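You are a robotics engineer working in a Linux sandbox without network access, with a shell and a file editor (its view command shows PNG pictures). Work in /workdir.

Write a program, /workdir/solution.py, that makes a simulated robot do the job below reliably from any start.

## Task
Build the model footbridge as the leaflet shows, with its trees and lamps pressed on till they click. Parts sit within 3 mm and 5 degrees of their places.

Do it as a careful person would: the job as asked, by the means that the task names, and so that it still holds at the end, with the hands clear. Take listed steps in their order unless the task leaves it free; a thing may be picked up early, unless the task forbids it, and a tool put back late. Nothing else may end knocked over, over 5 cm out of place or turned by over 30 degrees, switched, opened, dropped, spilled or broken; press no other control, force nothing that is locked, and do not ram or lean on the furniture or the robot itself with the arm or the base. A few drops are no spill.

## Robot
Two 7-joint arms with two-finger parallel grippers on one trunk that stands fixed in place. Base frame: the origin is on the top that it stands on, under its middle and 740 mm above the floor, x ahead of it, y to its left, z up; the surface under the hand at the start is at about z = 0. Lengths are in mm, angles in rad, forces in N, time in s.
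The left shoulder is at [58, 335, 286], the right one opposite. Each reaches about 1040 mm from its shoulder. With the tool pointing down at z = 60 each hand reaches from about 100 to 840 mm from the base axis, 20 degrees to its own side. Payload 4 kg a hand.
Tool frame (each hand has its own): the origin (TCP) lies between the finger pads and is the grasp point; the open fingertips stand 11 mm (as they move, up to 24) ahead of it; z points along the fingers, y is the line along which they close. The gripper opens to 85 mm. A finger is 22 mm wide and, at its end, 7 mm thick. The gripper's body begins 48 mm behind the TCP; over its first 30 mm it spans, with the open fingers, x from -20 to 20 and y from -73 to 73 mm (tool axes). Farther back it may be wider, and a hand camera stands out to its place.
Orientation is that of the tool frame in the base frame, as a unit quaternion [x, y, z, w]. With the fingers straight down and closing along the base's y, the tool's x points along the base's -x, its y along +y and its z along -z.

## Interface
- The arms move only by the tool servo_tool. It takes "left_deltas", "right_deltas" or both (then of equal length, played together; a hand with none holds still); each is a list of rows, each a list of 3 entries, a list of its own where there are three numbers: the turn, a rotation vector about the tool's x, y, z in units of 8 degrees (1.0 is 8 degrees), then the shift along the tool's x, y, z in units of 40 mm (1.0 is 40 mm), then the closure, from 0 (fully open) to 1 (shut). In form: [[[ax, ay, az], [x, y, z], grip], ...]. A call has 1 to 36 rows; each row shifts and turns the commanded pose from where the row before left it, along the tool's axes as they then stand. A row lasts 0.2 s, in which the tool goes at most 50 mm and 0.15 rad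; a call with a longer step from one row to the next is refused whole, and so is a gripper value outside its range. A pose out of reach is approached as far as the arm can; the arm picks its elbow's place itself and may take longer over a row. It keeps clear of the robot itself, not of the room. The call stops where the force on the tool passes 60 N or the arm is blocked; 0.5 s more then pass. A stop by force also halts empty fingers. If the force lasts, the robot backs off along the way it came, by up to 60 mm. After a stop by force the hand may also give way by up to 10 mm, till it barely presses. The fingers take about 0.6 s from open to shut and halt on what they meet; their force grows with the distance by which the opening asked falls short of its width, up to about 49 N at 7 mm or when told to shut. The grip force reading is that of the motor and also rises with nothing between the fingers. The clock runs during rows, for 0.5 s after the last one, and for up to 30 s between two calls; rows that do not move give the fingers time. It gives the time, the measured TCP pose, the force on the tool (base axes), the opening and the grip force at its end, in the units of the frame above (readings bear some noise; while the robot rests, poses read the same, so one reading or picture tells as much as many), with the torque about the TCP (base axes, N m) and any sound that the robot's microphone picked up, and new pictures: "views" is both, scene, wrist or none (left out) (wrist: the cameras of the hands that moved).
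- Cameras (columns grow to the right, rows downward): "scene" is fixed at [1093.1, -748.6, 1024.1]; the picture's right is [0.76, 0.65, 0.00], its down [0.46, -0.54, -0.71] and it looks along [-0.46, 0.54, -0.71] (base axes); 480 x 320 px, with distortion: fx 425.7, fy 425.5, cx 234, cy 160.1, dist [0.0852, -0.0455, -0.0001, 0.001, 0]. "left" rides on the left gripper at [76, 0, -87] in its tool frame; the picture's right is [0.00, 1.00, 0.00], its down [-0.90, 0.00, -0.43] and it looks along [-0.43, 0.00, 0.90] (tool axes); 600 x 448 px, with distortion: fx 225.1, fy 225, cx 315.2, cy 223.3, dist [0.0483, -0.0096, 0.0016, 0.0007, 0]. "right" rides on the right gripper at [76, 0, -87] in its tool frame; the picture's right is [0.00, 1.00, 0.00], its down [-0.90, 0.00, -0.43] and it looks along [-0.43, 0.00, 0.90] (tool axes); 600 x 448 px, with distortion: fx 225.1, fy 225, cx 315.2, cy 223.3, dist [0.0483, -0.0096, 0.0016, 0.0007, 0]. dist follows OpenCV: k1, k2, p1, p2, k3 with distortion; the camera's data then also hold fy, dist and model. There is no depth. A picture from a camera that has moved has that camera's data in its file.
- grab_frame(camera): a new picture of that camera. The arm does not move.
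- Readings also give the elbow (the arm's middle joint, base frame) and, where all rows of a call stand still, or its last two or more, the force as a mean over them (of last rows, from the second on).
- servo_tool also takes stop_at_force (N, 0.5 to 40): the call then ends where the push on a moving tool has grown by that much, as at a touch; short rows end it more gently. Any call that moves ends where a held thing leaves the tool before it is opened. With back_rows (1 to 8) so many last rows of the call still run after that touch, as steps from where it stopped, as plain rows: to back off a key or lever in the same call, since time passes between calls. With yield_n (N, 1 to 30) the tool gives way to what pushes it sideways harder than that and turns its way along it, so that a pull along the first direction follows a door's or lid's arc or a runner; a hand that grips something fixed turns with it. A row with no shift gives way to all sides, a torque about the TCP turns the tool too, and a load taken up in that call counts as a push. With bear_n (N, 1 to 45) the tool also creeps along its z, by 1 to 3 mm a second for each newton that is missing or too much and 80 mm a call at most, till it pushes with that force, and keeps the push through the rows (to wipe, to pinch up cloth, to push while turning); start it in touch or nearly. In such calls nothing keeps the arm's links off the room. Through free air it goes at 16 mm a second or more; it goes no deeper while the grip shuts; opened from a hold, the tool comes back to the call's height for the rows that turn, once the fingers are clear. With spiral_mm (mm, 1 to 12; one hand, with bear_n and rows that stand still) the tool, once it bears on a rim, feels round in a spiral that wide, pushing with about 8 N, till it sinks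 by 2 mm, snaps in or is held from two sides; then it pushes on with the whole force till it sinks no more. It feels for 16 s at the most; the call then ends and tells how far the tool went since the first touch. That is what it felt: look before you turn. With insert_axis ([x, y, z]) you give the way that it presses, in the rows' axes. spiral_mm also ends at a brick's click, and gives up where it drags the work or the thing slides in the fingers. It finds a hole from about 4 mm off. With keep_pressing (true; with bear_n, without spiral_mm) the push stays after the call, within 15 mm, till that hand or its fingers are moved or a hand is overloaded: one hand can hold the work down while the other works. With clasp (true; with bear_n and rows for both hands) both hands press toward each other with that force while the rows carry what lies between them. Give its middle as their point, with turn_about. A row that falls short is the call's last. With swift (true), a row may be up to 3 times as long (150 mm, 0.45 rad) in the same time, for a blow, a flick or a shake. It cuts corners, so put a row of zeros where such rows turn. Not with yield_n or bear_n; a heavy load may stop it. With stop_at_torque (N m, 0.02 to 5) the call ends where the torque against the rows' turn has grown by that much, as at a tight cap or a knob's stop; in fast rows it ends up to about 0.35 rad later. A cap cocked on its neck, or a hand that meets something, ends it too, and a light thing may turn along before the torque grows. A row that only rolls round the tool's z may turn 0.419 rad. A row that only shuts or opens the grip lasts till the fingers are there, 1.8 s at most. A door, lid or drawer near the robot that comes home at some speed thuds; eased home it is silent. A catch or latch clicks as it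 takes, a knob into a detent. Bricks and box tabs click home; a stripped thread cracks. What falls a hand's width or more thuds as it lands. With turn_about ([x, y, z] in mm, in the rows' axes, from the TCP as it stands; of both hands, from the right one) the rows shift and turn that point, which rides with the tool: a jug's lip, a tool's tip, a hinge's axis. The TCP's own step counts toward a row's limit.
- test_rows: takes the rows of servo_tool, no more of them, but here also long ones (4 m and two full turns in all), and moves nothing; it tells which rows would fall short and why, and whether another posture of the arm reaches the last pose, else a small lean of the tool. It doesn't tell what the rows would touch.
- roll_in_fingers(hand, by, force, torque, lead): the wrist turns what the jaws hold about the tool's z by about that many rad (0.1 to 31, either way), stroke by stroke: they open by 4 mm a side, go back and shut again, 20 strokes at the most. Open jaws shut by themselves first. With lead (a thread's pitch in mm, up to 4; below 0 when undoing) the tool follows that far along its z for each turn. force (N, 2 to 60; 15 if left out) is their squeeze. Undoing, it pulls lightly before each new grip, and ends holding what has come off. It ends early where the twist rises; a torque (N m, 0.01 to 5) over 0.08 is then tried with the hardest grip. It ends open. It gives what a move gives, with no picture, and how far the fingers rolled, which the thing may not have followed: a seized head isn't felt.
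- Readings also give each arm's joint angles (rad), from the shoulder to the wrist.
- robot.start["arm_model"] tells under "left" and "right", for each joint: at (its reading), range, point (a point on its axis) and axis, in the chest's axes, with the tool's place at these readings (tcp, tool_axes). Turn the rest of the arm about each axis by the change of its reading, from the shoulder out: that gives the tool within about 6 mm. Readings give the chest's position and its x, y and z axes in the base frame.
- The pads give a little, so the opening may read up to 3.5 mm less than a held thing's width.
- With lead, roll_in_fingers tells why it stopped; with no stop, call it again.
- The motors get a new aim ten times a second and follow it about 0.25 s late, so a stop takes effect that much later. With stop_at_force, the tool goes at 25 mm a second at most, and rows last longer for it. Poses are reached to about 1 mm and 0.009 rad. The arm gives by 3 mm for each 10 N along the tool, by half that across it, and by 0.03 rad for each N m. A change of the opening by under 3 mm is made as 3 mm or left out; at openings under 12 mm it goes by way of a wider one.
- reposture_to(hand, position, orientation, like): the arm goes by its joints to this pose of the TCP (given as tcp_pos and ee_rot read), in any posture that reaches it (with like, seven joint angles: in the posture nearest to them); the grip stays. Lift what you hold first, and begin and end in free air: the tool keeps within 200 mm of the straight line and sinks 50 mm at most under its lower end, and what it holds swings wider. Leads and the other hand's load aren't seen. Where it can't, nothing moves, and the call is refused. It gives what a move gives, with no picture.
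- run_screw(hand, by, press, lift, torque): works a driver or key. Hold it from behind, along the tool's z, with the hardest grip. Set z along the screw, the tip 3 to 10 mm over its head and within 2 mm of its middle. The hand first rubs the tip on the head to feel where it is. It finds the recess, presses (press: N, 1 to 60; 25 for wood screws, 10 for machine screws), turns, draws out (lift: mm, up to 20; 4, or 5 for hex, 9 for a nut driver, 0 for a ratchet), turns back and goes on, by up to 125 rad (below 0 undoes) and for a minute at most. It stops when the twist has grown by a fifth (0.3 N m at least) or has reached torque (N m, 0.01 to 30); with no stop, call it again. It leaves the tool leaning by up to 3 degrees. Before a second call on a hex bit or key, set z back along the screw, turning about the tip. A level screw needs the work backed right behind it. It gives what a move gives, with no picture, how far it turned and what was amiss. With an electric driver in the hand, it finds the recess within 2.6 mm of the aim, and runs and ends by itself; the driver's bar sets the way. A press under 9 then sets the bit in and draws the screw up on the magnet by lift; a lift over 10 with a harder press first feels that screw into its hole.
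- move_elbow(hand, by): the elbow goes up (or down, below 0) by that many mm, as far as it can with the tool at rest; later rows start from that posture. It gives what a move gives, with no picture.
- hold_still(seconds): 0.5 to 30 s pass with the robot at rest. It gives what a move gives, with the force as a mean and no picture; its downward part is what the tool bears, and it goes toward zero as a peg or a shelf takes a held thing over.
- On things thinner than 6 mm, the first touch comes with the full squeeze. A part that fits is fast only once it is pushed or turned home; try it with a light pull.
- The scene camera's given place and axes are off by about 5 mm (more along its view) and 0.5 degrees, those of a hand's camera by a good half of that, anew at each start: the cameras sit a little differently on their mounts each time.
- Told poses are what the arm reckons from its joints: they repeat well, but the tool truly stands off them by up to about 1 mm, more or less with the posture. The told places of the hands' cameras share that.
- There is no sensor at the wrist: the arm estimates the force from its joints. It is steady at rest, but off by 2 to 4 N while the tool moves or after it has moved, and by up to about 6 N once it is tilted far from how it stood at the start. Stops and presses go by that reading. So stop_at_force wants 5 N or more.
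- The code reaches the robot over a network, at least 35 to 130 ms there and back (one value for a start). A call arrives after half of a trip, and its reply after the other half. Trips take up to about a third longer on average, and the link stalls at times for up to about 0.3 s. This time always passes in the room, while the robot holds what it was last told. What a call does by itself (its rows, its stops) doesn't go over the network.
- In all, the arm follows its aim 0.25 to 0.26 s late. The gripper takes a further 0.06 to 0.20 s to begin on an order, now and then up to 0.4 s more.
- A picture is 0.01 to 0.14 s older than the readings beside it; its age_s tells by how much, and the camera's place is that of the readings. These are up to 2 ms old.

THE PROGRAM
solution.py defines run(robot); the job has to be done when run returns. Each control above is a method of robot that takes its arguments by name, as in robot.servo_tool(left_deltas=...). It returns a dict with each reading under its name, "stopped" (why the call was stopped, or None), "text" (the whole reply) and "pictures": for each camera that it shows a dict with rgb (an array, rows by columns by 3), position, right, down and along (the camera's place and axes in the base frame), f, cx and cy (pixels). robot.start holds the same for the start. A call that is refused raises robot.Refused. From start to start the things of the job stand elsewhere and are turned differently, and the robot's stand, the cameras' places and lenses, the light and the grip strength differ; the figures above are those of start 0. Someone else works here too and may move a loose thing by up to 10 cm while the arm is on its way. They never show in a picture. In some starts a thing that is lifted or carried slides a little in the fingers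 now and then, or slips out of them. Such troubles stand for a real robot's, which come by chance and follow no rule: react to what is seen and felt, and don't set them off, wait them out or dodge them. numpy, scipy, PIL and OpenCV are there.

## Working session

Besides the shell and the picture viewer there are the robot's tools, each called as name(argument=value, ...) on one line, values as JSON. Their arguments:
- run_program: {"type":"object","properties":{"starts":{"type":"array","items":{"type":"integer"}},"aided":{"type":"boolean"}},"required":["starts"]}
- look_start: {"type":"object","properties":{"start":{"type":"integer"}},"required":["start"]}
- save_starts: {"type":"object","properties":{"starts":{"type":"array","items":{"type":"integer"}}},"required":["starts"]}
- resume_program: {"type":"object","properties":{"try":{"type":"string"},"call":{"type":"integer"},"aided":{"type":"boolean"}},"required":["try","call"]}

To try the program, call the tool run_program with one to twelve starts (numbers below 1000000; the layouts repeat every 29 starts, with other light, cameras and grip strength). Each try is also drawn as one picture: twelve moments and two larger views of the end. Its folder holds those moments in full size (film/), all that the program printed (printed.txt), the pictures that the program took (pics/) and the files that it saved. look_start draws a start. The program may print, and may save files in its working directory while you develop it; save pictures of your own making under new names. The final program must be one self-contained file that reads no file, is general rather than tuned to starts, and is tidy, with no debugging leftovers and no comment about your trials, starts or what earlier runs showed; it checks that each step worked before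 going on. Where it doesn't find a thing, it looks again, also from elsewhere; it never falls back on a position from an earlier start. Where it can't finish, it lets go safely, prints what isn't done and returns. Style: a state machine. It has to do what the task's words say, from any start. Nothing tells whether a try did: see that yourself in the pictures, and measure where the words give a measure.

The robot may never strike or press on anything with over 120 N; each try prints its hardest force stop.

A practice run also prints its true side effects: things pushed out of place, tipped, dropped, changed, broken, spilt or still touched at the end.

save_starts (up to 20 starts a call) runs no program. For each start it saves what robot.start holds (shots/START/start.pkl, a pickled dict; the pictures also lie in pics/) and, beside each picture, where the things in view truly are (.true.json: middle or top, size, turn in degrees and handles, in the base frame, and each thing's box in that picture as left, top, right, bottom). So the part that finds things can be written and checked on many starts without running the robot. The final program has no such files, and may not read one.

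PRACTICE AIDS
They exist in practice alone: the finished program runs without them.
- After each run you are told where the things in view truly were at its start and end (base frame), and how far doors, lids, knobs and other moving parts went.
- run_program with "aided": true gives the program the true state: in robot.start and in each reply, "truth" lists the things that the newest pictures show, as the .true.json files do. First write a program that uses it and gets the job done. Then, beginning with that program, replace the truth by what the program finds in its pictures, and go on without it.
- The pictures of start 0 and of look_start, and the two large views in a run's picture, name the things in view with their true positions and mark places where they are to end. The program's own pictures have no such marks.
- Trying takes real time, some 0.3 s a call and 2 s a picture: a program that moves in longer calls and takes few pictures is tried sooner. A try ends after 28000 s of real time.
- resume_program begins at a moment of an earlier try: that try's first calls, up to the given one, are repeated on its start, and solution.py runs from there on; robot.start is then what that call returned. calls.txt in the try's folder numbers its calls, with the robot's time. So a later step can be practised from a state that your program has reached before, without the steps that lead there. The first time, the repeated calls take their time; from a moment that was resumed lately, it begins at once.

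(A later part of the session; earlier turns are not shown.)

```bash
cd /workdir && cat src/d_find.py
```

```text
# ---------------------------------------------------------------- finding things

def spins(angles, axis=Z):
    """Turns about an axis, as an array of poses."""
    poses = np.tile(np.eye(4), (len(angles), 1, 1))
    poses[:, :3, :3] = Rotation.from_rotvec(np.outer(angles, axis)).as_matrix()
    return poses


def first_guesses(kind, rests, seeds, votes, levels, random, count=4000):
    """Poses at rest on one of the levels, each with a point of its surface over a seed."""
    shape = kind.shape
    _, cells, crowd = np.unique(np.round(seeds / (0.3 * shape.radius)), axis=0, return_inverse=True, return_counts=True)
    chance = votes ** 2 / crowd[cells.ravel()]
    seeds = random.choice(seeds, count, p=chance / chance.sum())
    rests = np.array([shift(-kind.lowest(rest) * Z) @ rest for rest in rests])
    poses = spins(random.uniform(0, 2 * np.pi, count)) @ random.choice(rests, count)
    anchors = np.einsum("nij,nj->ni", poses[:, :3, :3], random.choice(kind.look.skin[0], count))
    poses[:, :2, 3] = (seeds - anchors)[:, :2]
    poses[:, 2, 3] += random.choice(levels, count)
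    return poses


def jiggled(kind, poses, step, random, tumbling):
    """Poses shifted and turned at random by about a step; tumbling, some also tilt, rise or sink."""
    count, shape = len(poses), kind.shape
    moves = random.normal(size=(count, 6)) * step * random.lognormal(-0.3, 0.6, (count, 1))
    moves[:, [0, 1, 5]] *= tumbling * (random.random((count, 1)) < 0.5)
    moved = poses.copy()
    moved[:, :3, :3] = Rotation.from_rotvec(moves[:, :3] * 1.6 / shape.radius).as_matrix() @ poses[:, :3, :3]
    moved[:, :3, 3] += (poses - moved)[:, :3, :3] @ shape.middle + moves[:, 3:]
    moved[:, 2, 3] -= np.minimum((moved[:, 2, :3] @ shape.corners.T).min(1) + moved[:, 2, 3], 0)
    return moved


def climb(kind, palette, poses, random, step, wanted, tumbling=False):
    """Lets the better poses climb to the colours that suit them, and gives the best distinct ones."""
    scores = palette.scores(poses)
    for kept, tries, share in ((200, 12, 1), (120, 16, 0.7), (70, 24, 0.5), (40, 30, 0.35), (30, 40, 0.25),
                               (24, 40, 0.17), (24, 40, 0.1)):
        best = np.argsort(-scores)[:kept]
        poses, scores = poses[best], scores[best]
        tried = jiggled(kind, np.repeat(poses, tries, 0), step * share, random, tumbling)
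        results = palette.scores(tried).reshape(-1, tries)
        better = np.flatnonzero(results.max(1) > scores)
        poses[better] = tried[better * tries + results.argmax(1)[better]]
        scores[better] = results.max(1)[better]
    distinct = []
    for pose in poses[np.argsort(-scores)]:
        if all(distance > 0.8 * step or angle > 20 for distance, angle in (kind.mismatch(pose, d) for d in distinct)):
            distinct.append(pose)
    return distinct[:wanted]


def level_prior(kind, pose, mm=4.0):
    """A thing that lies flat may shift and turn, but not tilt or rise."""
    degrees = np.degrees(1.5 * mm / kind.shape.radius)
    return Prior(pose, np.array([0.01, 0.01, degrees]), np.array([mm, mm, 0.02]), about=kind.shape.middle)


def find_flat(kind, views, random, level, expected=None, blanks=None):
    """Finds one of the big things, which lie flat on a known level: anywhere, or around an expected pose."""
    palette = Palette(views, kind.look, blanks)
    if expected is None:
        seeds, votes = palette.seeds(level + 25, random)
        if len(seeds) == 0:
            return None
        poses = first_guesses(kind, kind.rests, seeds, votes, [level], random, 12000)
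    else:
        poses = shift(expected[:3, 3]) @ spins(random.uniform(-0.35, 0.35, 12000)) @ frame(expected[:3, :3])
        poses[:, :2, 3] += random.uniform(-150, 150, (len(poses), 2))
        poses[:, 2, 3] = level - kind.lowest(np.eye(4))
    pose = climb(kind, palette, poses, random, 25, 1)[0]
    total, shown = palette.sums(pose[None])
    return pose if total[0] > 0.25 * shown[0] > 0 else None


def resting(kind, pose, levels):
    """The poses close to this one in which a thing rests flat on one of the levels."""
    middle, corners = kind.shape.middle, kind.shape.corners
    for rest in kind.rests:
        up = pose[:3, :3] @ rest[2, :3]
        if kind.is_round and abs(rest[2, 2]) < 0.5:
            up = rest[2, 2] * pose[:3, 2] + np.sqrt(1 - rest[2, 2] ** 2) * unit(Z - pose[2, 2] * pose[:3, 2])
        flat = shift(carry(pose, middle)) @ aligning(up, Z) @ frame(pose[:3, :3]) @ shift(-middle)
        flat = shift(min((level - kind.lowest(flat) for level in levels), key=abs) * Z) @ flat
        if np.linalg.norm(carry(flat, corners) - carry(pose, corners), axis=1).max() < 4.5:
            yield flat


def settle(kind, views, pose, levels, screens):
    """Fits a pose to the edges. A thing that may rest flat is taken to, unless it fits clearly better leaning."""
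    shape, spreads = kind.shape, np.array([3, 3, 3 if len(views) > 1 else 0.25])
    free = fit(views, shape, pose, Prior(pose, 4, spreads, about=shape.middle), (4, 3, 2), screens)
    fits = [(fit(views, shape, free, Prior(free, 3, 0.7 * spreads, about=shape.middle), (2, 2), screens), -0.15)]
    fits += [(fit(views, shape, flat, level_prior(kind, flat, 2), reaches, screens), 0)
             for start, reaches in ((pose, (4, 3, 2, 2)), (free, (2, 2))) for flat in resting(kind, start, levels)]
    return max(fits, key=lambda fitted: edge_support(views, shape, fitted[0], screens)[0] + fitted[1])[0]


def nearest_views(views, point, screens, count=6):
    seeing = [view for view in views if view.sees(point[None])[0]]
    return sorted(seeing, key=lambda view: np.linalg.norm(view.eye - point) + 200 * (not view.sees(point[None], screens)[0]))[:count]


class Sighting:
    """A fitted pose of a part, and how well its colours and its edges bear it out."""

    def __init__(self, kind, palette, pose, levels, screens, obstacles):
        views = nearest_views(palette.views, carry(pose, kind.shape.middle), screens)
        self.pose = settle(kind, views, pose, levels, screens)
        self.support, length = edge_support(views, kind.shape, self.pose, screens)
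        (total,), (shown,) = palette.sums(self.pose[None])
        self.colour = total / max(shown, 1e-6)
        self.merit = np.sqrt(max(total, 0)) * max(self.support - 0.2, 0) * np.sqrt(length)
        self.is_sound = (self.support > 0.33 and self.colour > 0.03 and length > 4 * kind.shape.radius
                         and overlap(kind.shape, self.pose, obstacles) < max(4.8, 50 * (self.support - 0.45)))


def find_part(kind, views, random, levels, screens, obstacles, blanks):
    """The best sighting of a part of this kind, or None; screens may hide it, and obstacles leave it no room."""
    palette = Palette(views, kind.shape, blanks)
    seeds, votes = palette.seeds(max(levels) + np.ptp(kind.shape.corners[:, 2]), random)
    if len(seeds) == 0:
        return None
    leaning = [blend(kind.rests[0], rest, share) for rest in kind.rests[1:] for share in np.arange(0.1, 1, 0.1)]
    quick = [(kind.rests[:1], levels, 4, False), (kind.rests[1:], levels, 2, False), (kind.rests, levels, 3, True)]
    thorough = [([rest], [level], 2, False) for rest in kind.rests for level in set(levels)] + [(leaning, levels, 3, True)] * 2
    sightings = []
    for searches in (quick, thorough):
        guesses = [pose for rests, heights, wanted, tumbling in searches
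                   for pose in climb(kind, palette, first_guesses(kind, rests, seeds, votes, heights, random), random,
                                     4 + 0.1 * kind.shape.radius, wanted, tumbling)]
        scores = palette.scores(np.array(guesses))
        guesses = [pose for pose, score in zip(guesses, scores) if score > max(0.3 * scores.max(), 0)]
        for _ in range(3):
            sightings += [Sighting(kind, palette, pose, levels, screens, obstacles) for pose in guesses]
            best = max(sightings, key=lambda seen: seen.merit * (0.3 + seen.is_sound), default=None)
            if best is None or best.is_sound and best.support > 0.55:
                return best
            guesses = jiggled(kind, np.tile(best.pose, (4, 1, 1)), 3, random, True)
    return max((seen for seen in sightings if seen.is_sound), key=lambda seen: seen.merit, default=None)


def table_extent(views, board):
    """The rectangle, in the project board's axes, in which the pictures show the table."""
    masks = [cv2.erode(np.uint8(view.evidence["table"] > 60), np.ones((9, 9)))[::4, ::4] for view in views]
    points = [view.on_level(np.argwhere(mask)[:, ::-1] * 4, TABLE_TOP) for view, mask in zip(views, masks)]
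    low, high = np.percentile(carry(inverse(board), np.vstack(points + [board[:3, 3]])), [0.2, 99.8], axis=0)
    return min(low[0], -410), max(high[0], 410), min(low[1], -170), max(high[1], 170)


def facing_robot(pose):
    """Of a flat thing's two like poses, the one whose y points toward the robot."""
    return pose if pose[:2, 1] @ pose[:2, 3] < 0 else pose @ turn(Z, 180)


def fit_hold(view, shape, held, screens, freedom=1):
    """The pose of a held part in the tool frame, as a picture shows it; freedom scales its play in the pads."""
    pose, pads = view.tool @ held, carry(inverse(held), (0, 0, 10))
    prior = Prior(pose, np.array([0.7, 0.4 * freedom, 0.7]), np.array([0.7 * freedom, 0.8, 0.4 * freedom]), view.tool, pads)
    return inverse(view.tool) @ fit([view], shape, pose, prior, (4, 3, 2, 2), screens)


def hold_support(view, shape, held, screens):
    """How well a picture bears out a held part."""
    support, length = edge_support([view], shape, view.tool @ held, screens)
    return support * min(length / shape.radius, 1)


class Marks:
    """The edges of a held part just where its hand's camera shows them, each weighted by how well it tells of a slide."""

    def __init__(self, view, shape, held, screens):
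        self.shape, pose = shape, view.tool @ held
        points, pixels, normals = visible_edges(view, shape, pose, screens)
        shown = borne_out(view, pixels, normals) > 0.2
        points, pixels, self.normals = points[shown], pixels[shown], normals[shown]
        pull = np.einsum("ni,nij->nj", self.normals, view.gradient(carry(pose, points))) @ pose[:3, :3]
        self.points = points + pull * (match_edges(view, pixels, self.normals, 2)[0] / np.sum(pull ** 2, 1))[:, None]
        self.along = unit(np.cross(pull, points - carry(inverse(pose), view.eye)))
        self.weights = np.minimum(np.linalg.norm(pull @ held[[0, 2], :3].T, axis=1), 0.4) ** 2
        self.weights /= self.weights.sum() + 0.1

    def outline(self, _eye):
        return self.points, self.along

    def pixels(self, view, holds):
        poses = view.tool @ holds
        placed = np.einsum("nij,kj->nki", poses[:, :3, :3], self.points) + poses[:, None, :3, 3]
        return view.project(placed.reshape(-1, 3))[0].reshape(len(poses), -1, 2)

    def match(self, view, held):
        return borne_out(view, self.pixels(view, held[None])[0], self.normals) @ self.weights

    def follow(self, view, held, screens, random, count=5000):
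        """The part's pose in the tool frame as a later picture shows it, and whether it has slid there."""
        slides = spins(random.normal(0, 0.2, count) * random.random(count), Y)
        slides[:, :3, 3] = (random.normal(0, (3, 1, 5), (count, 3)) - 2 * view.tool[2, :3]) * [1, 0, 1]
        pixels = self.pixels(view, slides @ held)
        inner, outer = (sample(view.tone, pixels + side * self.normals) for side in (-1.3, 1.3))
        scores = sharpness(np.linalg.norm(outer - inner, axis=2) / 3, (inner + outer)[..., 0] / 2) @ self.weights
        best = max((fit_hold(view, self, slide @ held, screens, 5) for slide in slides[np.argsort(-scores)[:12]]),
                   key=lambda pose: self.match(view, pose))
        self.debug = self.match(view, best), self.match(view, held), best  #DEV
        has_slid = self.match(view, best) > self.match(view, held) + 0.18
        return fit_hold(view, self.shape, best if has_slid else held, screens), has_slid


class Part:
    """A part that has been seen. Once it is built in, it has a place and its pose follows the baseboard."""

    def __init__(self, kind, pose):
        self.kind, self.pose, self.place = kind, pose, None

    @property
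    def middle(self):
        return carry(self.pose, self.kind.shape.middle)


class World:
    """What is known of the things on the table; traces are the points at which parts were lost from sight."""

    def __init__(self):
        self.random = np.random.default_rng(0)
        self.baseboard = self.board = self.leaflet = self.extent = None
        self.steps = leaflet_steps()
        self.places = [place for step in self.steps for place in step]
        self.parts, self.traces = [], []
        self.levels = [TABLE_TOP, BOARD_TOP, BOARD_TOP, BOARD_TOP]

    def screens(self, *without):
        """The things that stand up from the table and may hide others."""
        things = [(part.kind.shape, part.pose) for part in self.parts if part not in without]
        return things + ([] if self.leaflet is None else [(LEAFLET.shape, self.leaflet)])

    def things(self, *without):
        return self.screens(*without) + [(ROBOT, np.eye(4))]

    def floors(self):
        flat = (BOARD.shape, self.board), (BASEBOARD.shape, self.baseboard), (TABLE, np.eye(4))
        return [(shape, pose) for shape, pose in flat if pose is not None]

    def obstacles(self, *without):
        return self.things(*without) + self.floors()

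    def blanks(self, views):
        """For each view, the pixels in which no further part can be: off the table, or on known things."""
        table = self.board @ shift(0, 0, TABLE_TOP - BOARD_TOP)
        known = self.things() + [(LABEL, self.board)]
        return [view.outside(table, *self.extent) | view.covered(known, 2) for view in views]

    def loose(self, kind=None):
        return [part for part in self.parts if part.place is None and kind in (None, part.kind)]

    def built(self):
        return [place.part for place in self.places if place.part]

    def missing(self, kind):
        return sum(place.kind is kind for place in self.places) - sum(part.kind is kind for part in self.parts)

    def open_places(self):
        """The empty places of the leaflet's first step that isn't finished."""
        return next(filter(None, ([place for place in step if place.part is None] for step in self.steps)), [])

    def foreseen(self, kind):
        """The world as it will be when the turn comes to a kind of part."""
        earlier = list(itertools.takewhile(lambda place: place.kind is not kind, self.places))
        world = copy.copy(self)
        world.parts = [Part(place.kind, self.baseboard @ place.pose) for place in earlier]
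        world.parts += [part for part in self.parts if all(part.kind is not place.kind for place in earlier)]
        return world

    def borne_by(self, place):
        return [other for other in self.places if place in dict(other.holds)]

    def target(self, place):
        """The pose that a part takes in a place, given where the parts that carry it truly stand."""
        if not place.holds:
            return self.baseboard @ place.pose
        planned = np.array([point for _, point in place.holds]) * [1, 1, 0]
        actual = np.array([carry(inverse(self.baseboard) @ holder.part.pose @ inverse(holder.pose), point)
                           for holder, point in place.holds]) * [1, 1, 0]
        actual -= np.clip(actual - planned, -place.play, place.play)
        spin = turn(Z, heading(actual[1] - actual[0]) - heading(planned[1] - planned[0]))
        return self.baseboard @ shift(actual.mean(0)) @ spin @ shift(-planned.mean(0)) @ place.pose

    def sits_in(self, part, place):
        distance, angle = part.kind.mismatch(part.pose, self.baseboard @ place.pose)
        return distance < 2.8 and angle < 4.7

    def way_onto_board(self):
        """The shift that brings the baseboard fully onto the project board, as far as there is room for it."""
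        corners = carry(inverse(self.board) @ self.baseboard, BASEBOARD.shape.corners)
        beyond = np.clip(corners, (-400, -160, -50), (400, 160, 50)) - corners
        way = self.board[:3, :3] @ np.clip(beyond.max(0) + beyond.min(0), -32, 32)
        return next((share * way for share in (1, 0.8, 0.6)
                     if gap(BASEBOARD.shape, shift(share * way) @ self.baseboard, self.things(), 4) > 3), 0 * way)

    def sway(self, views):
        """How far leaning trusses carry the cross beams to one side."""
        asides = []
        for beam in [part for part in self.built() if part.kind is BEAM]:
            starts, screens = [shift(aside * self.baseboard[:3, 1]) @ beam.pose for aside in (0, -3, 3)], self.screens(beam)
            fits = [fit(views, BEAM.shape, start, Prior(start, 1, 1), (3, 2, 2), screens) for start in starts]
            asides.append((inverse(self.baseboard) @ best_borne_out(views, BEAM.shape, fits, screens))[1, 3])
        return abs(np.median(asides))

    def build_in(self, part, place):
        part.pose = min((part.pose @ twin for twin in part.kind.twins),
                        key=lambda pose: apart(pose, self.baseboard @ place.pose)[1])
        part.place, place.part = place, part

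    def take_out(self, part):
        if part.place:
            part.place.part = part.place = None

    def forget(self, part):
        self.take_out(part)
        self.parts.remove(part)
        self.traces.append(part.middle * [1, 1, 0] + BOARD_TOP * Z)

    def move_baseboard(self, pose):
        for part in self.built():
            part.pose = pose @ inverse(self.baseboard) @ part.pose
        self.baseboard = pose

    def fit_baseboard(self, views, reaches=(5, 3, 2, 2)):
        """The baseboard's pose as these views show it, or None if it isn't about where it was."""
        level = shift(*self.baseboard[:2, 3], GROUND) @ turn(Z, heading(self.baseboard[:3, 0]))
        prior, screens = Prior(level, np.array([0.3, 0.3, 1]), np.array([2, 2, 0.8])), self.screens()
        pose = fit(views, BASEBOARD.shape, self.baseboard, prior, reaches, screens)
        return pose if edge_support(views, BASEBOARD.shape, pose, screens)[0] > 0.42 else None

    def track_baseboard(self, views, reaches=(5, 3, 2, 2)):
        pose = self.fit_baseboard(views, reaches)
        if pose is not None:
            self.move_baseboard(pose)
        return pose is not None

    def refind_baseboard(self, views):
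        """Searches the views for a baseboard that has been moved."""
        before, pose = self.baseboard, find_flat(BASEBOARD, views, self.random, GROUND - 14)
        if pose is not None:
            self.move_baseboard(min((pose @ twin for twin in BASEBOARD.twins), key=lambda pose: apart(pose, before)[1]))
            if self.track_baseboard(views, (10, 6, 4, 3, 2, 2)):
                return True
        self.move_baseboard(before)
        return False

    def anchored(self, views):
        """Those views that show the baseboard, each put right for what its arm stood off the told pose."""
        fitted = [(view, pose) for view in views for pose in [self.fit_baseboard([view])] if pose is not None]
        for view, pose in fitted:
            view.told, view.tool = (self.baseboard @ inverse(pose) @ told for told in (view.told, view.tool))
        return [view for view, _ in fitted]

    def refit(self, part, views, degrees, mm):
        """Fits a part anew near its known pose; gives how well the views bear it out, or None if they hardly show it."""
        shape, screens = part.kind.shape, self.screens(part)
        reaches = (3, 2, 2) if np.max(mm) < 1 else (5, 3, 2, 2)
        prior = Prior(part.pose, np.array(degrees), np.array(mm), self.baseboard, shape.middle)
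        pose = fit(views, shape, part.pose, prior, reaches, screens)
        support, length = edge_support(views, shape, pose, screens)
        if length < 2.5 * shape.radius:
            return None
        if support > 0.35:
            part.pose = pose
        return support

    def review(self, views, *without):
        """Forgets the loose parts that these views show to be gone."""
        for part in self.loose():
            near = [view for view in views if np.linalg.norm(view.eye - part.middle) < 330]
            shape, screens = part.kind.shape, self.screens(part)
            if near and part not in without:
                pose = fit(near, shape, part.pose, Prior(part.pose, 1, 1.5, about=shape.middle), (3, 2), screens)
                support, length = edge_support(near, shape, pose, screens)
                if length > 4 * shape.radius and support < 0.25:
                    self.forget(part)

    def calibrate(self, views):
        """Finds how a hand's camera sits, and which way round the baseboard lies, from its views of the baseboard."""
        mount, trials = views[0].mount, []
        for twin in BASEBOARD.twins:
            mount.error, pose = np.eye(4), self.baseboard @ twin
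            pose = fit(views, BASEBOARD.shape, pose, level_prior(BASEBOARD, pose), (10, 6, 4, 3, 2, 2), calibrate=True)
            trials.append((edge_support(views, BASEBOARD.shape, pose)[0], pose, mount.error))
        support, self.baseboard, mount.error = max(trials, key=lambda trial: trial[0])
        return support > 0.5

    def find_bench(self, views):
        """Finds the project board, the leaflet and the table's rim."""
        hiding = [(BASEBOARD.shape, self.baseboard)]
        blanks = [view.covered(hiding, 2) for view in views]
        board = find_flat(BOARD, views, self.random, TABLE_TOP, facing_robot(self.baseboard) @ shift(0, -70, 0), blanks)
        if board is None:
            return False
        starts = [board @ shift(along, 0, 0) for along in range(-36, 37, 12)]
        fits = [fit(views, BOARD.shape, start, level_prior(BOARD, start), (8, 5, 3, 2), hiding) for start in starts]
        self.board = best_borne_out(views, BOARD.shape, fits, hiding)
        self.extent = table_extent(views, self.board)
        leaflet = find_flat(LEAFLET, views, self.random, TABLE_TOP, self.board @ shift(0, 190, 0) @ turn(Z, -90), blanks)
        if leaflet is not None:
            self.leaflet = fit(views, LEAFLET.shape, leaflet, level_prior(LEAFLET, leaflet), (8, 5, 3, 2))
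        return leaflet is not None

    def find_missing(self, views):
        """Searches the views for every part whose place isn't known, the bigger ones first."""
        for kind in (DECK, TRUSS, PIER, STAIR, TREE, BEAM, LAMP):
            while views and self.missing(kind):
                seen = find_part(kind, views, self.random, self.levels, self.screens(), self.obstacles(), self.blanks(views))
                if seen is None:
                    break
                self.parts.append(Part(kind, seen.pose))
                self.parts[-1].seen = seen  #DEV
```

```bash
cd /workdir && cat src/e_arm.py
```

```text
# ---------------------------------------------------------------- the arms

OPEN = 85.3


def tool_pose(place, camera_heading):
    """The tool pointing straight down, with its camera on the given side."""
    return shift(place) @ turn(Z, camera_heading) @ frame(np.diag([1.0, -1.0, -1.0]))


def attitude(pose):
    """How the tool leans from straight down, as a rotation vector, and the heading of its camera."""
    lean = aligning(-Z, pose[:3, 2])
    return rotvec(lean), heading(lean[:3, :3].T @ pose[:3, 0])


def sweep(start, end, long_way=False, step=45.0):
    """Poses that lead from one to another, a row apart; the turn about the vertical may go the long way round."""
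    (lean, side), (last_lean, last_side) = attitude(start), attitude(end)
    spin = (last_side - side + 180) % 360 - 180
    spin -= 360 * np.sign(spin) * long_way
    angle = 1.15 * np.linalg.norm(last_lean - lean) + np.radians(abs(spin))
    count = int(np.ceil(max(apart(start, end)[0] / step, angle / 0.145, 1e-6)))
    return [twist([*(lean + t * (last_lean - lean)), *(start[:3, 3] + t * (end[:3, 3] - start[:3, 3]))])
            @ tool_pose((0, 0, 0), side + t * spin) for t in np.arange(1, count + 1) / count]


def at_height(pose, height):
    return shift(0, 0, max(height - pose[2, 3], 0)) @ pose


def rows(path, opening):
    """The rows of servo_tool that lead from a path's first pose along the others."""
    steps = [inverse(a) @ b for a, b in zip(path, path[1:])]
    return [[(rotvec(step) / np.radians(8)).tolist(), (step[:3, 3] / 40).tolist(), 1 - opening / OPEN] for step in steps]


class Chain:
    """The joints of one arm, to foresee how it follows a path; the fence lists balls that its links keep off."""

    def __init__(self, model, chest):
        self.zero, self.limits = np.array(model["at"]), np.array(model["range"])
        self.points = carry(chest, model["point"])
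        self.axes = np.array(model["axis"]) @ chest[:3, :3].T
        self.tool = chest @ frame(np.array(model["tool_axes"]).T, model["tcp"])
        self.shoulder = self.points[1]
        self.fence = np.zeros((0, 4))

    def forward(self, joints):
        """The tool's pose, and a point on each joint's axis with that axis."""
        turns = np.tile(np.eye(4), (7, 1, 1))
        turns[:, :3, :3] = Rotation.from_rotvec(self.axes * (joints - self.zero)[:, None]).as_matrix()
        turns[:, :3, 3] = self.points - np.einsum("nij,nj->ni", turns[:, :3, :3], self.points)
        links = np.array(list(itertools.accumulate(turns, np.matmul)))
        points = np.einsum("nij,nj->ni", links[:, :3, :3], self.points) + links[:, :3, 3]
        return links[-1] @ self.tool, points, np.einsum("nij,nj->ni", links[:, :3, :3], self.axes)

    def solve(self, joints, pose):
        """The posture nearest to the given one that reaches a pose close by, or None."""
        for _ in range(7):
            tool, points, axes = self.forward(joints)
            miss = np.concatenate([(pose - tool)[:3, 3] / 300, rotvec(pose[:3, :3] @ tool[:3, :3].T)])
            if np.abs(miss).max() < 0.004:
                return joints
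            rates = np.hstack([np.cross(axes, tool[:3, 3] - points) / 300, axes])
            joints = joints + rates @ np.linalg.solve(rates.T @ rates + 1e-3 * np.eye(6), miss)
        return None

    def links(self, joints):
        """Points along the upper arm and the forearm."""
        shoulder, elbow, wrist = self.forward(joints)[1][1::2]
        return np.vstack([np.linspace(shoulder, elbow, 20), np.linspace(elbow, wrist, 20)])

    def room(self, joints):
        """How far the joints are from their stops, and the middle of the links from the fence."""
        margins = np.ptp(self.limits, axis=1) / 2 - np.abs(joints - self.limits.mean(1))
        clearances = np.linalg.norm(self.links(joints)[:, None] - self.fence[:, :3], axis=2) - self.fence[:, 3]
        return np.array([min(margins.min(), joints[3] - 0.24), clearances.min(initial=np.inf)])

    def follows(self, joints, path):
        """Whether the arm gets along a path by the least joint motion, with no joint running out."""
        least = np.minimum((0.04, 52), self.room(joints) - (0.02, 2))
        for pose in path:
            joints = self.solve(joints, pose)
            if joints is None or np.any(self.room(joints) < least):
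                return False
        return True


class Arm:
    """One arm with its gripper and camera; tool is the measured pose and aim the commanded one."""

    def __init__(self, robot, hand):
        self.robot, self.hand, self.side = robot, hand, 1 if hand == "left" else -1
        start = robot.start
        self.chain = Chain(start["arm_model"][hand], frame(np.array(start["chest axes"]).T, start["chest position"]))
        self.home = shift(self.chain.shoulder * [1, 1, 0]) @ tool_pose((345, 180 * self.side, 330), 0)
        self.home_joints = np.array([-0.48, 0.2, 0, 1.6, 0, 1.34, 0.48])
        self.opening, self.sounds = OPEN, ""
        self.read(start)
        self.mount = Mount(start["pictures"][hand], self.tool)

    def read(self, reply):
        hand = self.hand
        self.aim = self.tool = frame(Rotation.from_quat(reply[hand + "_ee_rot"]).as_matrix(), reply[hand + "_tcp_pos"])
        self.joints = np.array(reply[hand + "_joint angles"])
        self.width = reply[hand + "_width"]
        self.stopped = reply.get("stopped")
        self.sounds += str(reply.get("heard", ""))

    @property
    def body(self):
        return gripper_shape(round(self.width), True), self.tool

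    def posture_at(self, pose):
        """The joint angles with which the arm would reach a pose from its home, or None."""
        joints = self.home_joints
        for between in sweep(self.home, pose)[::-3][::-1]:
            joints = self.chain.solve(joints, between)
            if joints is None:
                return None
        joints = (joints + np.pi) % (2 * np.pi) - np.pi
        return joints if np.all(self.chain.room(joints) > (0.14, 64)) else None

    def take_home_posture(self):
        """Goes home by the joints, which also sets the elbow back over the hand."""
        try:
            self.read(self.robot.reposture_to(hand=self.hand, position=self.home[:3, 3].tolist(),
                                              orientation=Rotation.from_matrix(self.home[:3, :3]).as_quat().tolist(),
                                              like=self.home_joints.tolist()))
        except self.robot.Refused:
            return False
        return not self.stopped

    def can_run(self, path):
        """Whether the robot itself expects to reach every pose of a path."""
        poses = path[::-(len(path) // 36 + 1)][::-1]
        try:
            reply = self.robot.test_rows(**{self.hand + "_deltas": rows([self.aim, *poses], self.opening)})
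        except self.robot.Refused:
            return False
        return "fall short" not in reply["text"]

    def move(self, path, opening=None, rest=0, **options):
        """Runs along a path and rests there for some rows; tells whether it got through without a stop."""
        if opening is not None:
            self.opening = float(np.clip(opening, 0, OPEN))
        path = [self.aim, *path]
        path += path[-1:] * rest
        for first in range(0, len(path) - 1, 36):
            stretch = path[first:first + 37]
            self.read(self.robot.servo_tool(**{self.hand + "_deltas": rows(stretch, self.opening)}, **options))
            distance, angle = apart(self.tool, stretch[-1])
            if self.stopped or distance > 10 or angle > 3:
                return False
            if distance < 1.5 and angle < 1:
                self.aim = blend(stretch[-1], self.tool, 0.3)
        return True

    def steer(self, pose, opening=None, step=25):
        return self.move(sweep(self.aim, pose, step=step), opening, rest=2)

    def grip(self, opening):
        self.move([], opening, rest=3)

    def feel(self, way, force, step):
        """Shifts the tool by a vector till it meets something with a force; tells whether it did."""
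        start = self.aim
        if self.move(sweep(start, shift(way) @ start, step=step), stop_at_force=force):
            return False
        on_line = shift(unit(way) * ((self.tool - start)[:3, 3] @ unit(way))) @ start
        if apart(on_line, self.tool)[0] < 1.5:
            self.aim = blend(on_line, self.tool, 0.3)
        return True

    def bear(self, force, **options):
        """Presses straight down for a while."""
        self.move([], rest=10, bear_n=force, insert_axis=(-self.aim[2, :3]).tolist(), **options)

    @property
    def heard_click(self):
        return "click" in self.sounds or "snap" in self.sounds

    def view(self, picture=None):
        picture = picture or self.robot.grab_frame(camera=self.hand)["pictures"][self.hand]
        return View(picture, self.mount, self.tool, self.width)
```

```bash
cd /workdir && cat src/f_plan.py
```

```text
# ---------------------------------------------------------------- planning

BITES = ((11, 0), (6, 8), (3, 25))
SPREADS, RELEASES = ((9, 0), (5, 10), (3, 30)), ((4, 0), (2.5, 15))
MOST_LEAN, SEATING_LEAN = 62, 16


def lean(tool):
    return angle_between(tool[:3, 2], -Z)


class Grasp:
    """A way to hold a part: its pose in the tool frame and the width between the pads."""

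    def __init__(self, kind, held, width, cost, seats):
        self.held, self.width, self.cost, self.seats = held, width, cost, seats
        self.standoff = fingertip(width) - carry(held, kind.shape.corners)[:, 2].min() + 18


def grasps(kind, pose):
    """The ways to pinch a part at this pose that don't lean the tool too far, the cheapest first."""
    found = []
    twins, signs = (kind.twins, (1,)) if kind.is_round else (kind.twins[:1], (1, -1))
    for (point, axis, width, cost), degrees in itertools.product(kind.pinches, range(-180, 180, 15)):
        along = -turn(axis, degrees)[:3, 2]
        for twin, sign, (bite, shallow) in itertools.product(twins, signs, BITES):
            tool = twin @ frame(np.stack([np.cross(sign * axis, along), sign * axis, along], 1),
                                point + (bite - fingertip(width)) * along)
            leaning = lean(pose @ tool)
            if leaning < MOST_LEAN:
                found.append(Grasp(kind, inverse(tool), width, cost + shallow + leaning ** 2 / 100,
                                   cost < REGRIP and abs(degrees) < SEATING_LEAN))
    return sorted(found, key=lambda grasp: grasp.cost)


def squared(kind, pose, across):
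    """The same pose told the plainest way: a beam right side up, a round part with its y level (standing: across)."""
    if kind is BEAM and pose[2, 2] < -0.5:
        return pose @ shift(2 * kind.shape.middle) @ turn(Y, 180)
    if not kind.is_round:
        return pose
    axis = pose[:3, 2]
    level = unit(np.cross(axis, Z) if abs(axis[2]) < 0.95 else across - (across @ axis) * axis)
    return frame(np.stack([np.cross(level, axis), level, axis], 1), pose[:3, 3])


class Transfer:
    """A planned move of one part: into a place of the model, or without one to a spot on the bench."""

    def __init__(self, part, arm, grasp, spreads, cost, place, end):
        self.part, self.arm, self.grasp, self.cost, self.place, self.end = part, arm, grasp, cost, place, end
        self.opening, self.release = (min(grasp.width + 2 * spread, OPEN) for spread in spreads)
        self.held, self.marks, self.tries = grasp.held, None, 0

    @property
    def depth(self):
        return self.place.depth if self.place else 0

    def goal(self, world):
        """Where the part is to end; with a place, end only tells which way round."""
        return world.target(self.place) @ self.end if self.place else self.end

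    def before(self):
        """The tool's pose from which the open hand moves in on the part."""
        return self.part.pose @ inverse(self.held) @ shift(0, 0, -self.grasp.standoff)

    def hover(self, world, height=14):
        """The tool's pose that holds the part so high over the tips of its pegs."""
        return shift(0, 0, self.depth + height) @ self.goal(world) @ inverse(self.held)

    def offset(self, world):
        """How far the held part is beside its goal, and how high over it."""
        middle = self.part.kind.shape.middle
        x, y, z = carry(self.arm.tool @ self.held, middle) - carry(self.goal(world), middle)
        return np.hypot(x, y), z


class Planner:
    """Chooses grasps, spots and routes that keep the hands and their loads clear of everything else."""

    def __init__(self, world, arms):
        self.world, self.arms = world, arms
        self.failures, self.patience = [], 1

    def fence_in(self):
        """Keeps each arm's links off the leaflet's upper edge, the robot's post and the other arm at its home."""
        for arm, other in itertools.permutations(self.arms):
            lines = ((carry(self.world.leaflet, np.linspace(*LEAFLET_RIDGE, 24)), 0), (np.outer(range(0, 900, 30), Z), 20),
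                     (other.chain.links(other.home_joints), 55))
            arm.chain.fence = np.array([[*point, radius] for points, radius in lines for point in points])

    def shun(self, arm, tool):
        """Makes a pose that has failed dearer."""
        self.failures.append((arm, tool))

    def hand_room(self, part, pose, grasp, spreads):
        """The best spread of the fingers for a grasp of the part at a pose, with its cost; None if there's no room."""
        tool, floors, things = pose @ inverse(grasp.held), self.world.floors(), self.world.things(part)
        shut = gripper_shape(grasp.width, True)
        if gap(shut, tool, floors, 2) < 1.2 or gap(shut, tool, things, 3) < 2:
            return None
        options = []
        for spread, cost in spreads:
            shape = gripper_shape(min(grasp.width + 2 * spread, 85), True)
            ways = [tool @ shift(0, 0, -back) for back in np.linspace(0, grasp.standoff, 4)]
            room = min(gap(shape, way, things, 8) for way in ways)
            if room > 2 and all(gap(shape, way, floors + [(part.kind.shape, pose)], 2) > 1.2 for way in ways):
                options.append((cost + 4 * (8 - room), spread))
                if room > 6:
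                    break
        return min(options, default=None)

    def shaft_cost(self, part, pose, grasp):
        """The cost of what a loaded hand would brush on the upright way to or from a pose."""
        things, hand = self.world.things(part), gripper_shape(grasp.width, True)
        lifts = [shift(0, 0, rise) @ pose for rise in (14, 28, 45, 70, 100)]
        brushed = max(overlap(part.kind.shape, lift, things) for lift in lifts)
        return 10 * brushed + 10 * (3 - min(gap(hand, lift @ inverse(grasp.held), things, 3) for lift in lifts))

    def visit(self, arm, part, pose, grasp, spreads):
        """What it costs an arm to hold the part at a pose: cost, finger spread and wrist angle; or None."""
        tool = pose @ inverse(grasp.held)
        joints = arm.posture_at(tool)
        room = joints is not None and self.hand_room(part, pose, grasp, spreads)
        if not room:
            return None
        hover = at_height(shift(0, 0, 30) @ tool, 150)
        if not all(arm.chain.follows(joints, sweep(tool, far)) for far in (hover, tool @ shift(0, 0, -grasp.standoff))):
            return None
        shunned = sum(other is arm and np.less(apart(tool, failed), (10, 12)).all() for other, failed in self.failures)
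        cost = room[0] + self.shaft_cost(part, pose, grasp) + 20 * max(0.8 - joints[3], 0) + 25 * shunned
        return cost, room[1], joints[6]

    def cheapest(self, offers, leads_on=None):
        """The best transfer among offers of (least cost, part, arm, grasp, place, end), or None.

        leads_on is asked with the part at the end, and tells whether the job can go on from there.
        """
        queue = sorted((offer[0], number, []) for number, offer in enumerate(offers))
        pickups, dead_ends, blocked = {}, set(), []
        while queue and len(dead_ends) < 20:
            cost, number, visits = heapq.heappop(queue)
            part, arm, grasp, place, end = offers[number][1:]
            if id(end) in dead_ends or blocked.count(arm) > 3 * self.patience or not pickups.get((arm, grasp), True):
                continue
            if len(visits) < 2:
                if (arm, grasp) not in pickups:
                    pickups[arm, grasp] = self.visit(arm, part, part.pose, grasp, SPREADS)
                visit = pickups[arm, grasp]
                if visits:
                    visit = self.visit(arm, part, self.world.target(place) @ end if place else end, grasp, RELEASES)
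                if visit:
                    wrist_turn = sum(abs(visit[2] - other[2]) for other in visits)
                    heapq.heappush(queue, (cost + visit[0] + wrist_turn - 1, number, visits + [visit]))
                continue
            transfer = Transfer(part, arm, grasp, [visit[1] for visit in visits], cost, place, end)
            actual, part.pose = part.pose, end
            goes_on = leads_on is None or leads_on()
            part.pose = actual
            if not goes_on:
                dead_ends.add(id(end))
                continue
            if not any(self.routes(arm, arm.home_joints, arm.home, transfer.before(), None, 25 * self.patience)):
                pickups[arm, grasp] = None
            elif self.can_bring(transfer):
                return transfer
            blocked.append(arm)
        return None

    def can_bring(self, transfer):
        """Whether there is a route for the held part from where it lies to its goal."""
        arm, tool = transfer.arm, transfer.part.pose @ inverse(transfer.held)
        return any(self.routes(arm, arm.posture_at(tool), tool, transfer.hover(self.world), transfer, 25 * self.patience))

    def arms_for(self, *points):
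        """The arms that may reach all the points, each with a cost that grows with the stretch."""
        stretches = [(arm, max(np.linalg.norm((point - arm.chain.shoulder)[:2]) for point in points)) for arm in self.arms]
        return [(arm, stretch / 50) for arm, stretch in stretches if stretch < 860]

    def seating(self, part, places):
        """The best transfer of a part straight into one of the places."""
        ways = [(grasp.cost + 2 * lean(inverse(grasp.held)) + 6 * (part.kind is STAIR and grasp.held[0, 0] > 0), grasp)
                for grasp in grasps(part.kind, part.pose) if grasp.seats]
        return self.cheapest([(cost + stretch, part, arm, grasp, place, twin) for place in places
                              for arm, stretch in self.arms_for(part.middle, self.world.target(place)[:3, 3])
                              for cost, grasp in ways for twin in part.kind.twins])

    def spots(self, part, toward):
        """Roomy points on the project board or the baseboard, near the way from a part toward a point."""
        world, reach = self.world, min(part.kind.shape.radius, 32)
        grids = [(world.board, 400, 160, 0), (world.baseboard, 70, 70, 150)]
        spots = [(np.linalg.norm(point - part.middle) / 2 + np.linalg.norm(point - toward) + cost, point)
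                 for pose, long, wide, cost in grids
                 for point in carry(pose, list(itertools.product(np.arange(reach + 15 - long, long - reach - 10, 15),
                                                                 np.arange(reach + 15 - wide, wide - reach - 10, 15), [0])))]
        room, obstacles, chosen = Shape().lathe([(reach + 18, 3), (reach + 18, 90)]).finish(), world.obstacles(part), []
        for cost, point in sorted(spots, key=lambda spot: spot[0]):
            if all(np.linalg.norm(point - other) > 55 for _, other in chosen) and gap(room, shift(point), obstacles, 2) > 1:
                chosen.append((cost / 10, point))
                if len(chosen) == 6:
                    break
        return chosen

    def staging(self, part, toward, rests, leads_on=None):
        """The best transfer of a part to a free spot, where it comes to lie in one of the given ways."""
        kind, offers = part.kind, []
        spots, ways = self.spots(part, toward), grasps(kind, part.pose)
        for rest in rests:
            rest = shift(-carry(rest, kind.shape.middle) * [1, 1, 0] - kind.lowest(rest) * Z) @ rest
            leans = [(grasp, lean(rest @ inverse(grasp.held))) for grasp in ways]
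            for (far, point), degrees in itertools.product(spots, range(0, 360, 30)):
                end = shift(point) @ turn(Z, degrees + heading(self.world.baseboard[:3, 0])) @ rest
                offers += [(far + stretch + grasp.cost + leaning ** 2 / 100, part, arm, grasp, None, end)
                           for arm, stretch in self.arms_for(part.middle, point)
                           for grasp, leaning in leans if leaning < MOST_LEAN]
        return self.cheapest(offers, leads_on)

    def first_move(self, part, places, stagings):
        """The first transfer of a way that brings a part into one of the places by so many stagings."""
        if stagings == 0:
            return self.seating(part, places)
        rests = part.kind.rests[:1] if stagings == 1 else part.kind.rests
        return self.staging(part, self.world.target(places[0])[:3, 3], rests,
                            lambda: self.first_move(part, places, stagings - 1))

    def can_take(self, part):
        return any(self.visit(arm, part, part.pose, grasp, SPREADS)
                   for grasp in grasps(part.kind, part.pose) for arm, _ in self.arms_for(part.middle))

    def rescue(self, part):
        """A transfer of a part that the growing bridge would hem in, or None."""
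        later = Planner(self.world.foreseen(part.kind), self.arms)
        if later.can_take(part):
            return None
        return self.staging(part, part.middle, part.kind.rests, lambda: later.can_take(part))

    def next_transfer(self, places):
        """A part goes straight in if it can; else it is stood up or brought nearer first."""
        world = self.world
        for part in world.loose():
            part.pose = squared(part.kind, part.pose, world.baseboard[:3, 1])
        parts = world.loose(places[0].kind)
        urgent = next(filter(None, (self.rescue(part) for part in world.loose() if part not in parts)), None)
        for self.patience, stagings in itertools.product((1, 4), range(3)):
            transfers = [urgent] if urgent else list(filter(None, (self.first_move(part, places, stagings) for part in parts)))
            if transfers:
                return min(transfers, key=lambda transfer: transfer.cost)
        return None

    def making_way(self, parts):
        """A transfer that takes a neighbour away from one of the parts, or None."""
        rooms = {other: gap(other.kind.shape, other.pose, [(part.kind.shape, part.pose) for part in parts], 60)
                 for other in self.world.loose() if other not in parts}
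        asides = (self.staging(other, other.middle, other.kind.rests) for other in sorted(rooms, key=rooms.get)
                  if rooms[other] < 60)
        return next(filter(None, asides), None)

    def putting_down(self, transfer):
        """The transfer of a held part to a free spot, or None."""
        part, arm, shape = transfer.part, transfer.arm, transfer.part.kind.shape
        grasp = Grasp(part.kind, transfer.held, transfer.grasp.width, 0, False)
        upright = frame(transfer.goal(self.world)[:3, :3])
        upright = shift(-carry(upright, shape.middle) * [1, 1, 0] - part.kind.lowest(upright) * Z) @ upright
        spots = self.spots(part, part.middle)
        for degrees, (_, point) in itertools.product((0, 45, -45, 90, -90, 180), spots):
            aside = copy.copy(transfer)
            aside.place, aside.end = None, shift(point) @ turn(Z, degrees) @ upright
            if (gap(shape, aside.end, self.world.things(part), 5) > 4 and self.visit(arm, part, aside.end, grasp, RELEASES)
                    and any(self.routes(arm, arm.joints, arm.aim, aside.hover(self.world), aside, 25))):
                return aside
        return None

    def way_out(self, arm, pose):
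        """Corners drawn by chance that lead from a pose: up, and on toward the arm's easy reach, more upright."""
        random, (tilt, side) = self.world.random, attitude(pose)
        easy = arm.home[:3, 3] * [1, random.uniform(0, 1), 1] + random.normal(0, 70, 3)
        place = [*(pose[:2, 3] + random.random() * (easy - pose[:3, 3])[:2]), random.uniform(200, 380)]
        return [pose, shift(0, 0, 20 + 200 * random.random() ** 3) @ pose,
                twist([*(tilt * random.random() ** 2), *place]) @ tool_pose((0, 0, 0), side + random.normal(0, 20))]

    def routes(self, arm, joints, start, end, transfer, detours):
        """Paths that keep the hand and a transfer's part clear: the lowest arches, then some detours.

        With joints, only those that the arm can follow from that posture are given.
        """
        others = [(other.body[0], other.home) for other in self.arms if other is not arm]
        obstacles = self.world.obstacles(*([transfer.part] if transfer else [])) + others
        bodies = [(gripper_shape(85, True), np.eye(4))]
        if transfer:
            bodies = [(gripper_shape(transfer.grasp.width, True), np.eye(4)), (transfer.part.kind.shape, transfer.held)]
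        hang = max(pose[2, 3] - carry(pose @ offset, shape.corners)[:, 2].min()
                   for pose in (start, end) for shape, offset in bodies)

        def through(corners, long_way):
            legs = [sweep(a, b, long_way and i == len(corners) // 2 - 1) for i, (a, b) in enumerate(zip(corners, corners[1:]))]
            aloft = (pose for leg in [corners[1:2]] + legs[1:-1] for pose in leg)
            if all(gap(shape, pose @ offset, obstacles, 16) > 15 for pose in aloft for shape, offset in bodies):
                return sum(legs, [])
            return None

        arches = (next(filter(None, (through([start, at_height(start, height), at_height(end, height), end], long_way)
                                     for height in np.arange(hang + (75 if transfer else 125), 420, 15))), None)
                  for long_way in (False, True))
        others = (through(self.way_out(arm, start) + self.way_out(arm, end)[::-1], i % 3 == 2) for i in range(detours))
        return (path for path in itertools.chain(arches, others) if path and (joints is None or arm.chain.follows(joints, path)))

    def viewpoint(self, arm, point, side, distance):
        """A pose from which the hand's camera, turned to a side, sees a point; None if the arm has none."""
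        across = np.cross(unit((point - arm.chain.shoulder) * [1, 1, 0]), Z)
        for farther, leaning in itertools.product((0, 45, 90), (0, 15, 30, -20, -35)):
            pose = shift(point) @ turn(across, leaning) @ tool_pose((distance + farther) * Z, side)
            if gap(arm.body[0], pose, self.world.obstacles(), 25) > 20 and arm.posture_at(pose) is not None:
                return pose
        return None
```

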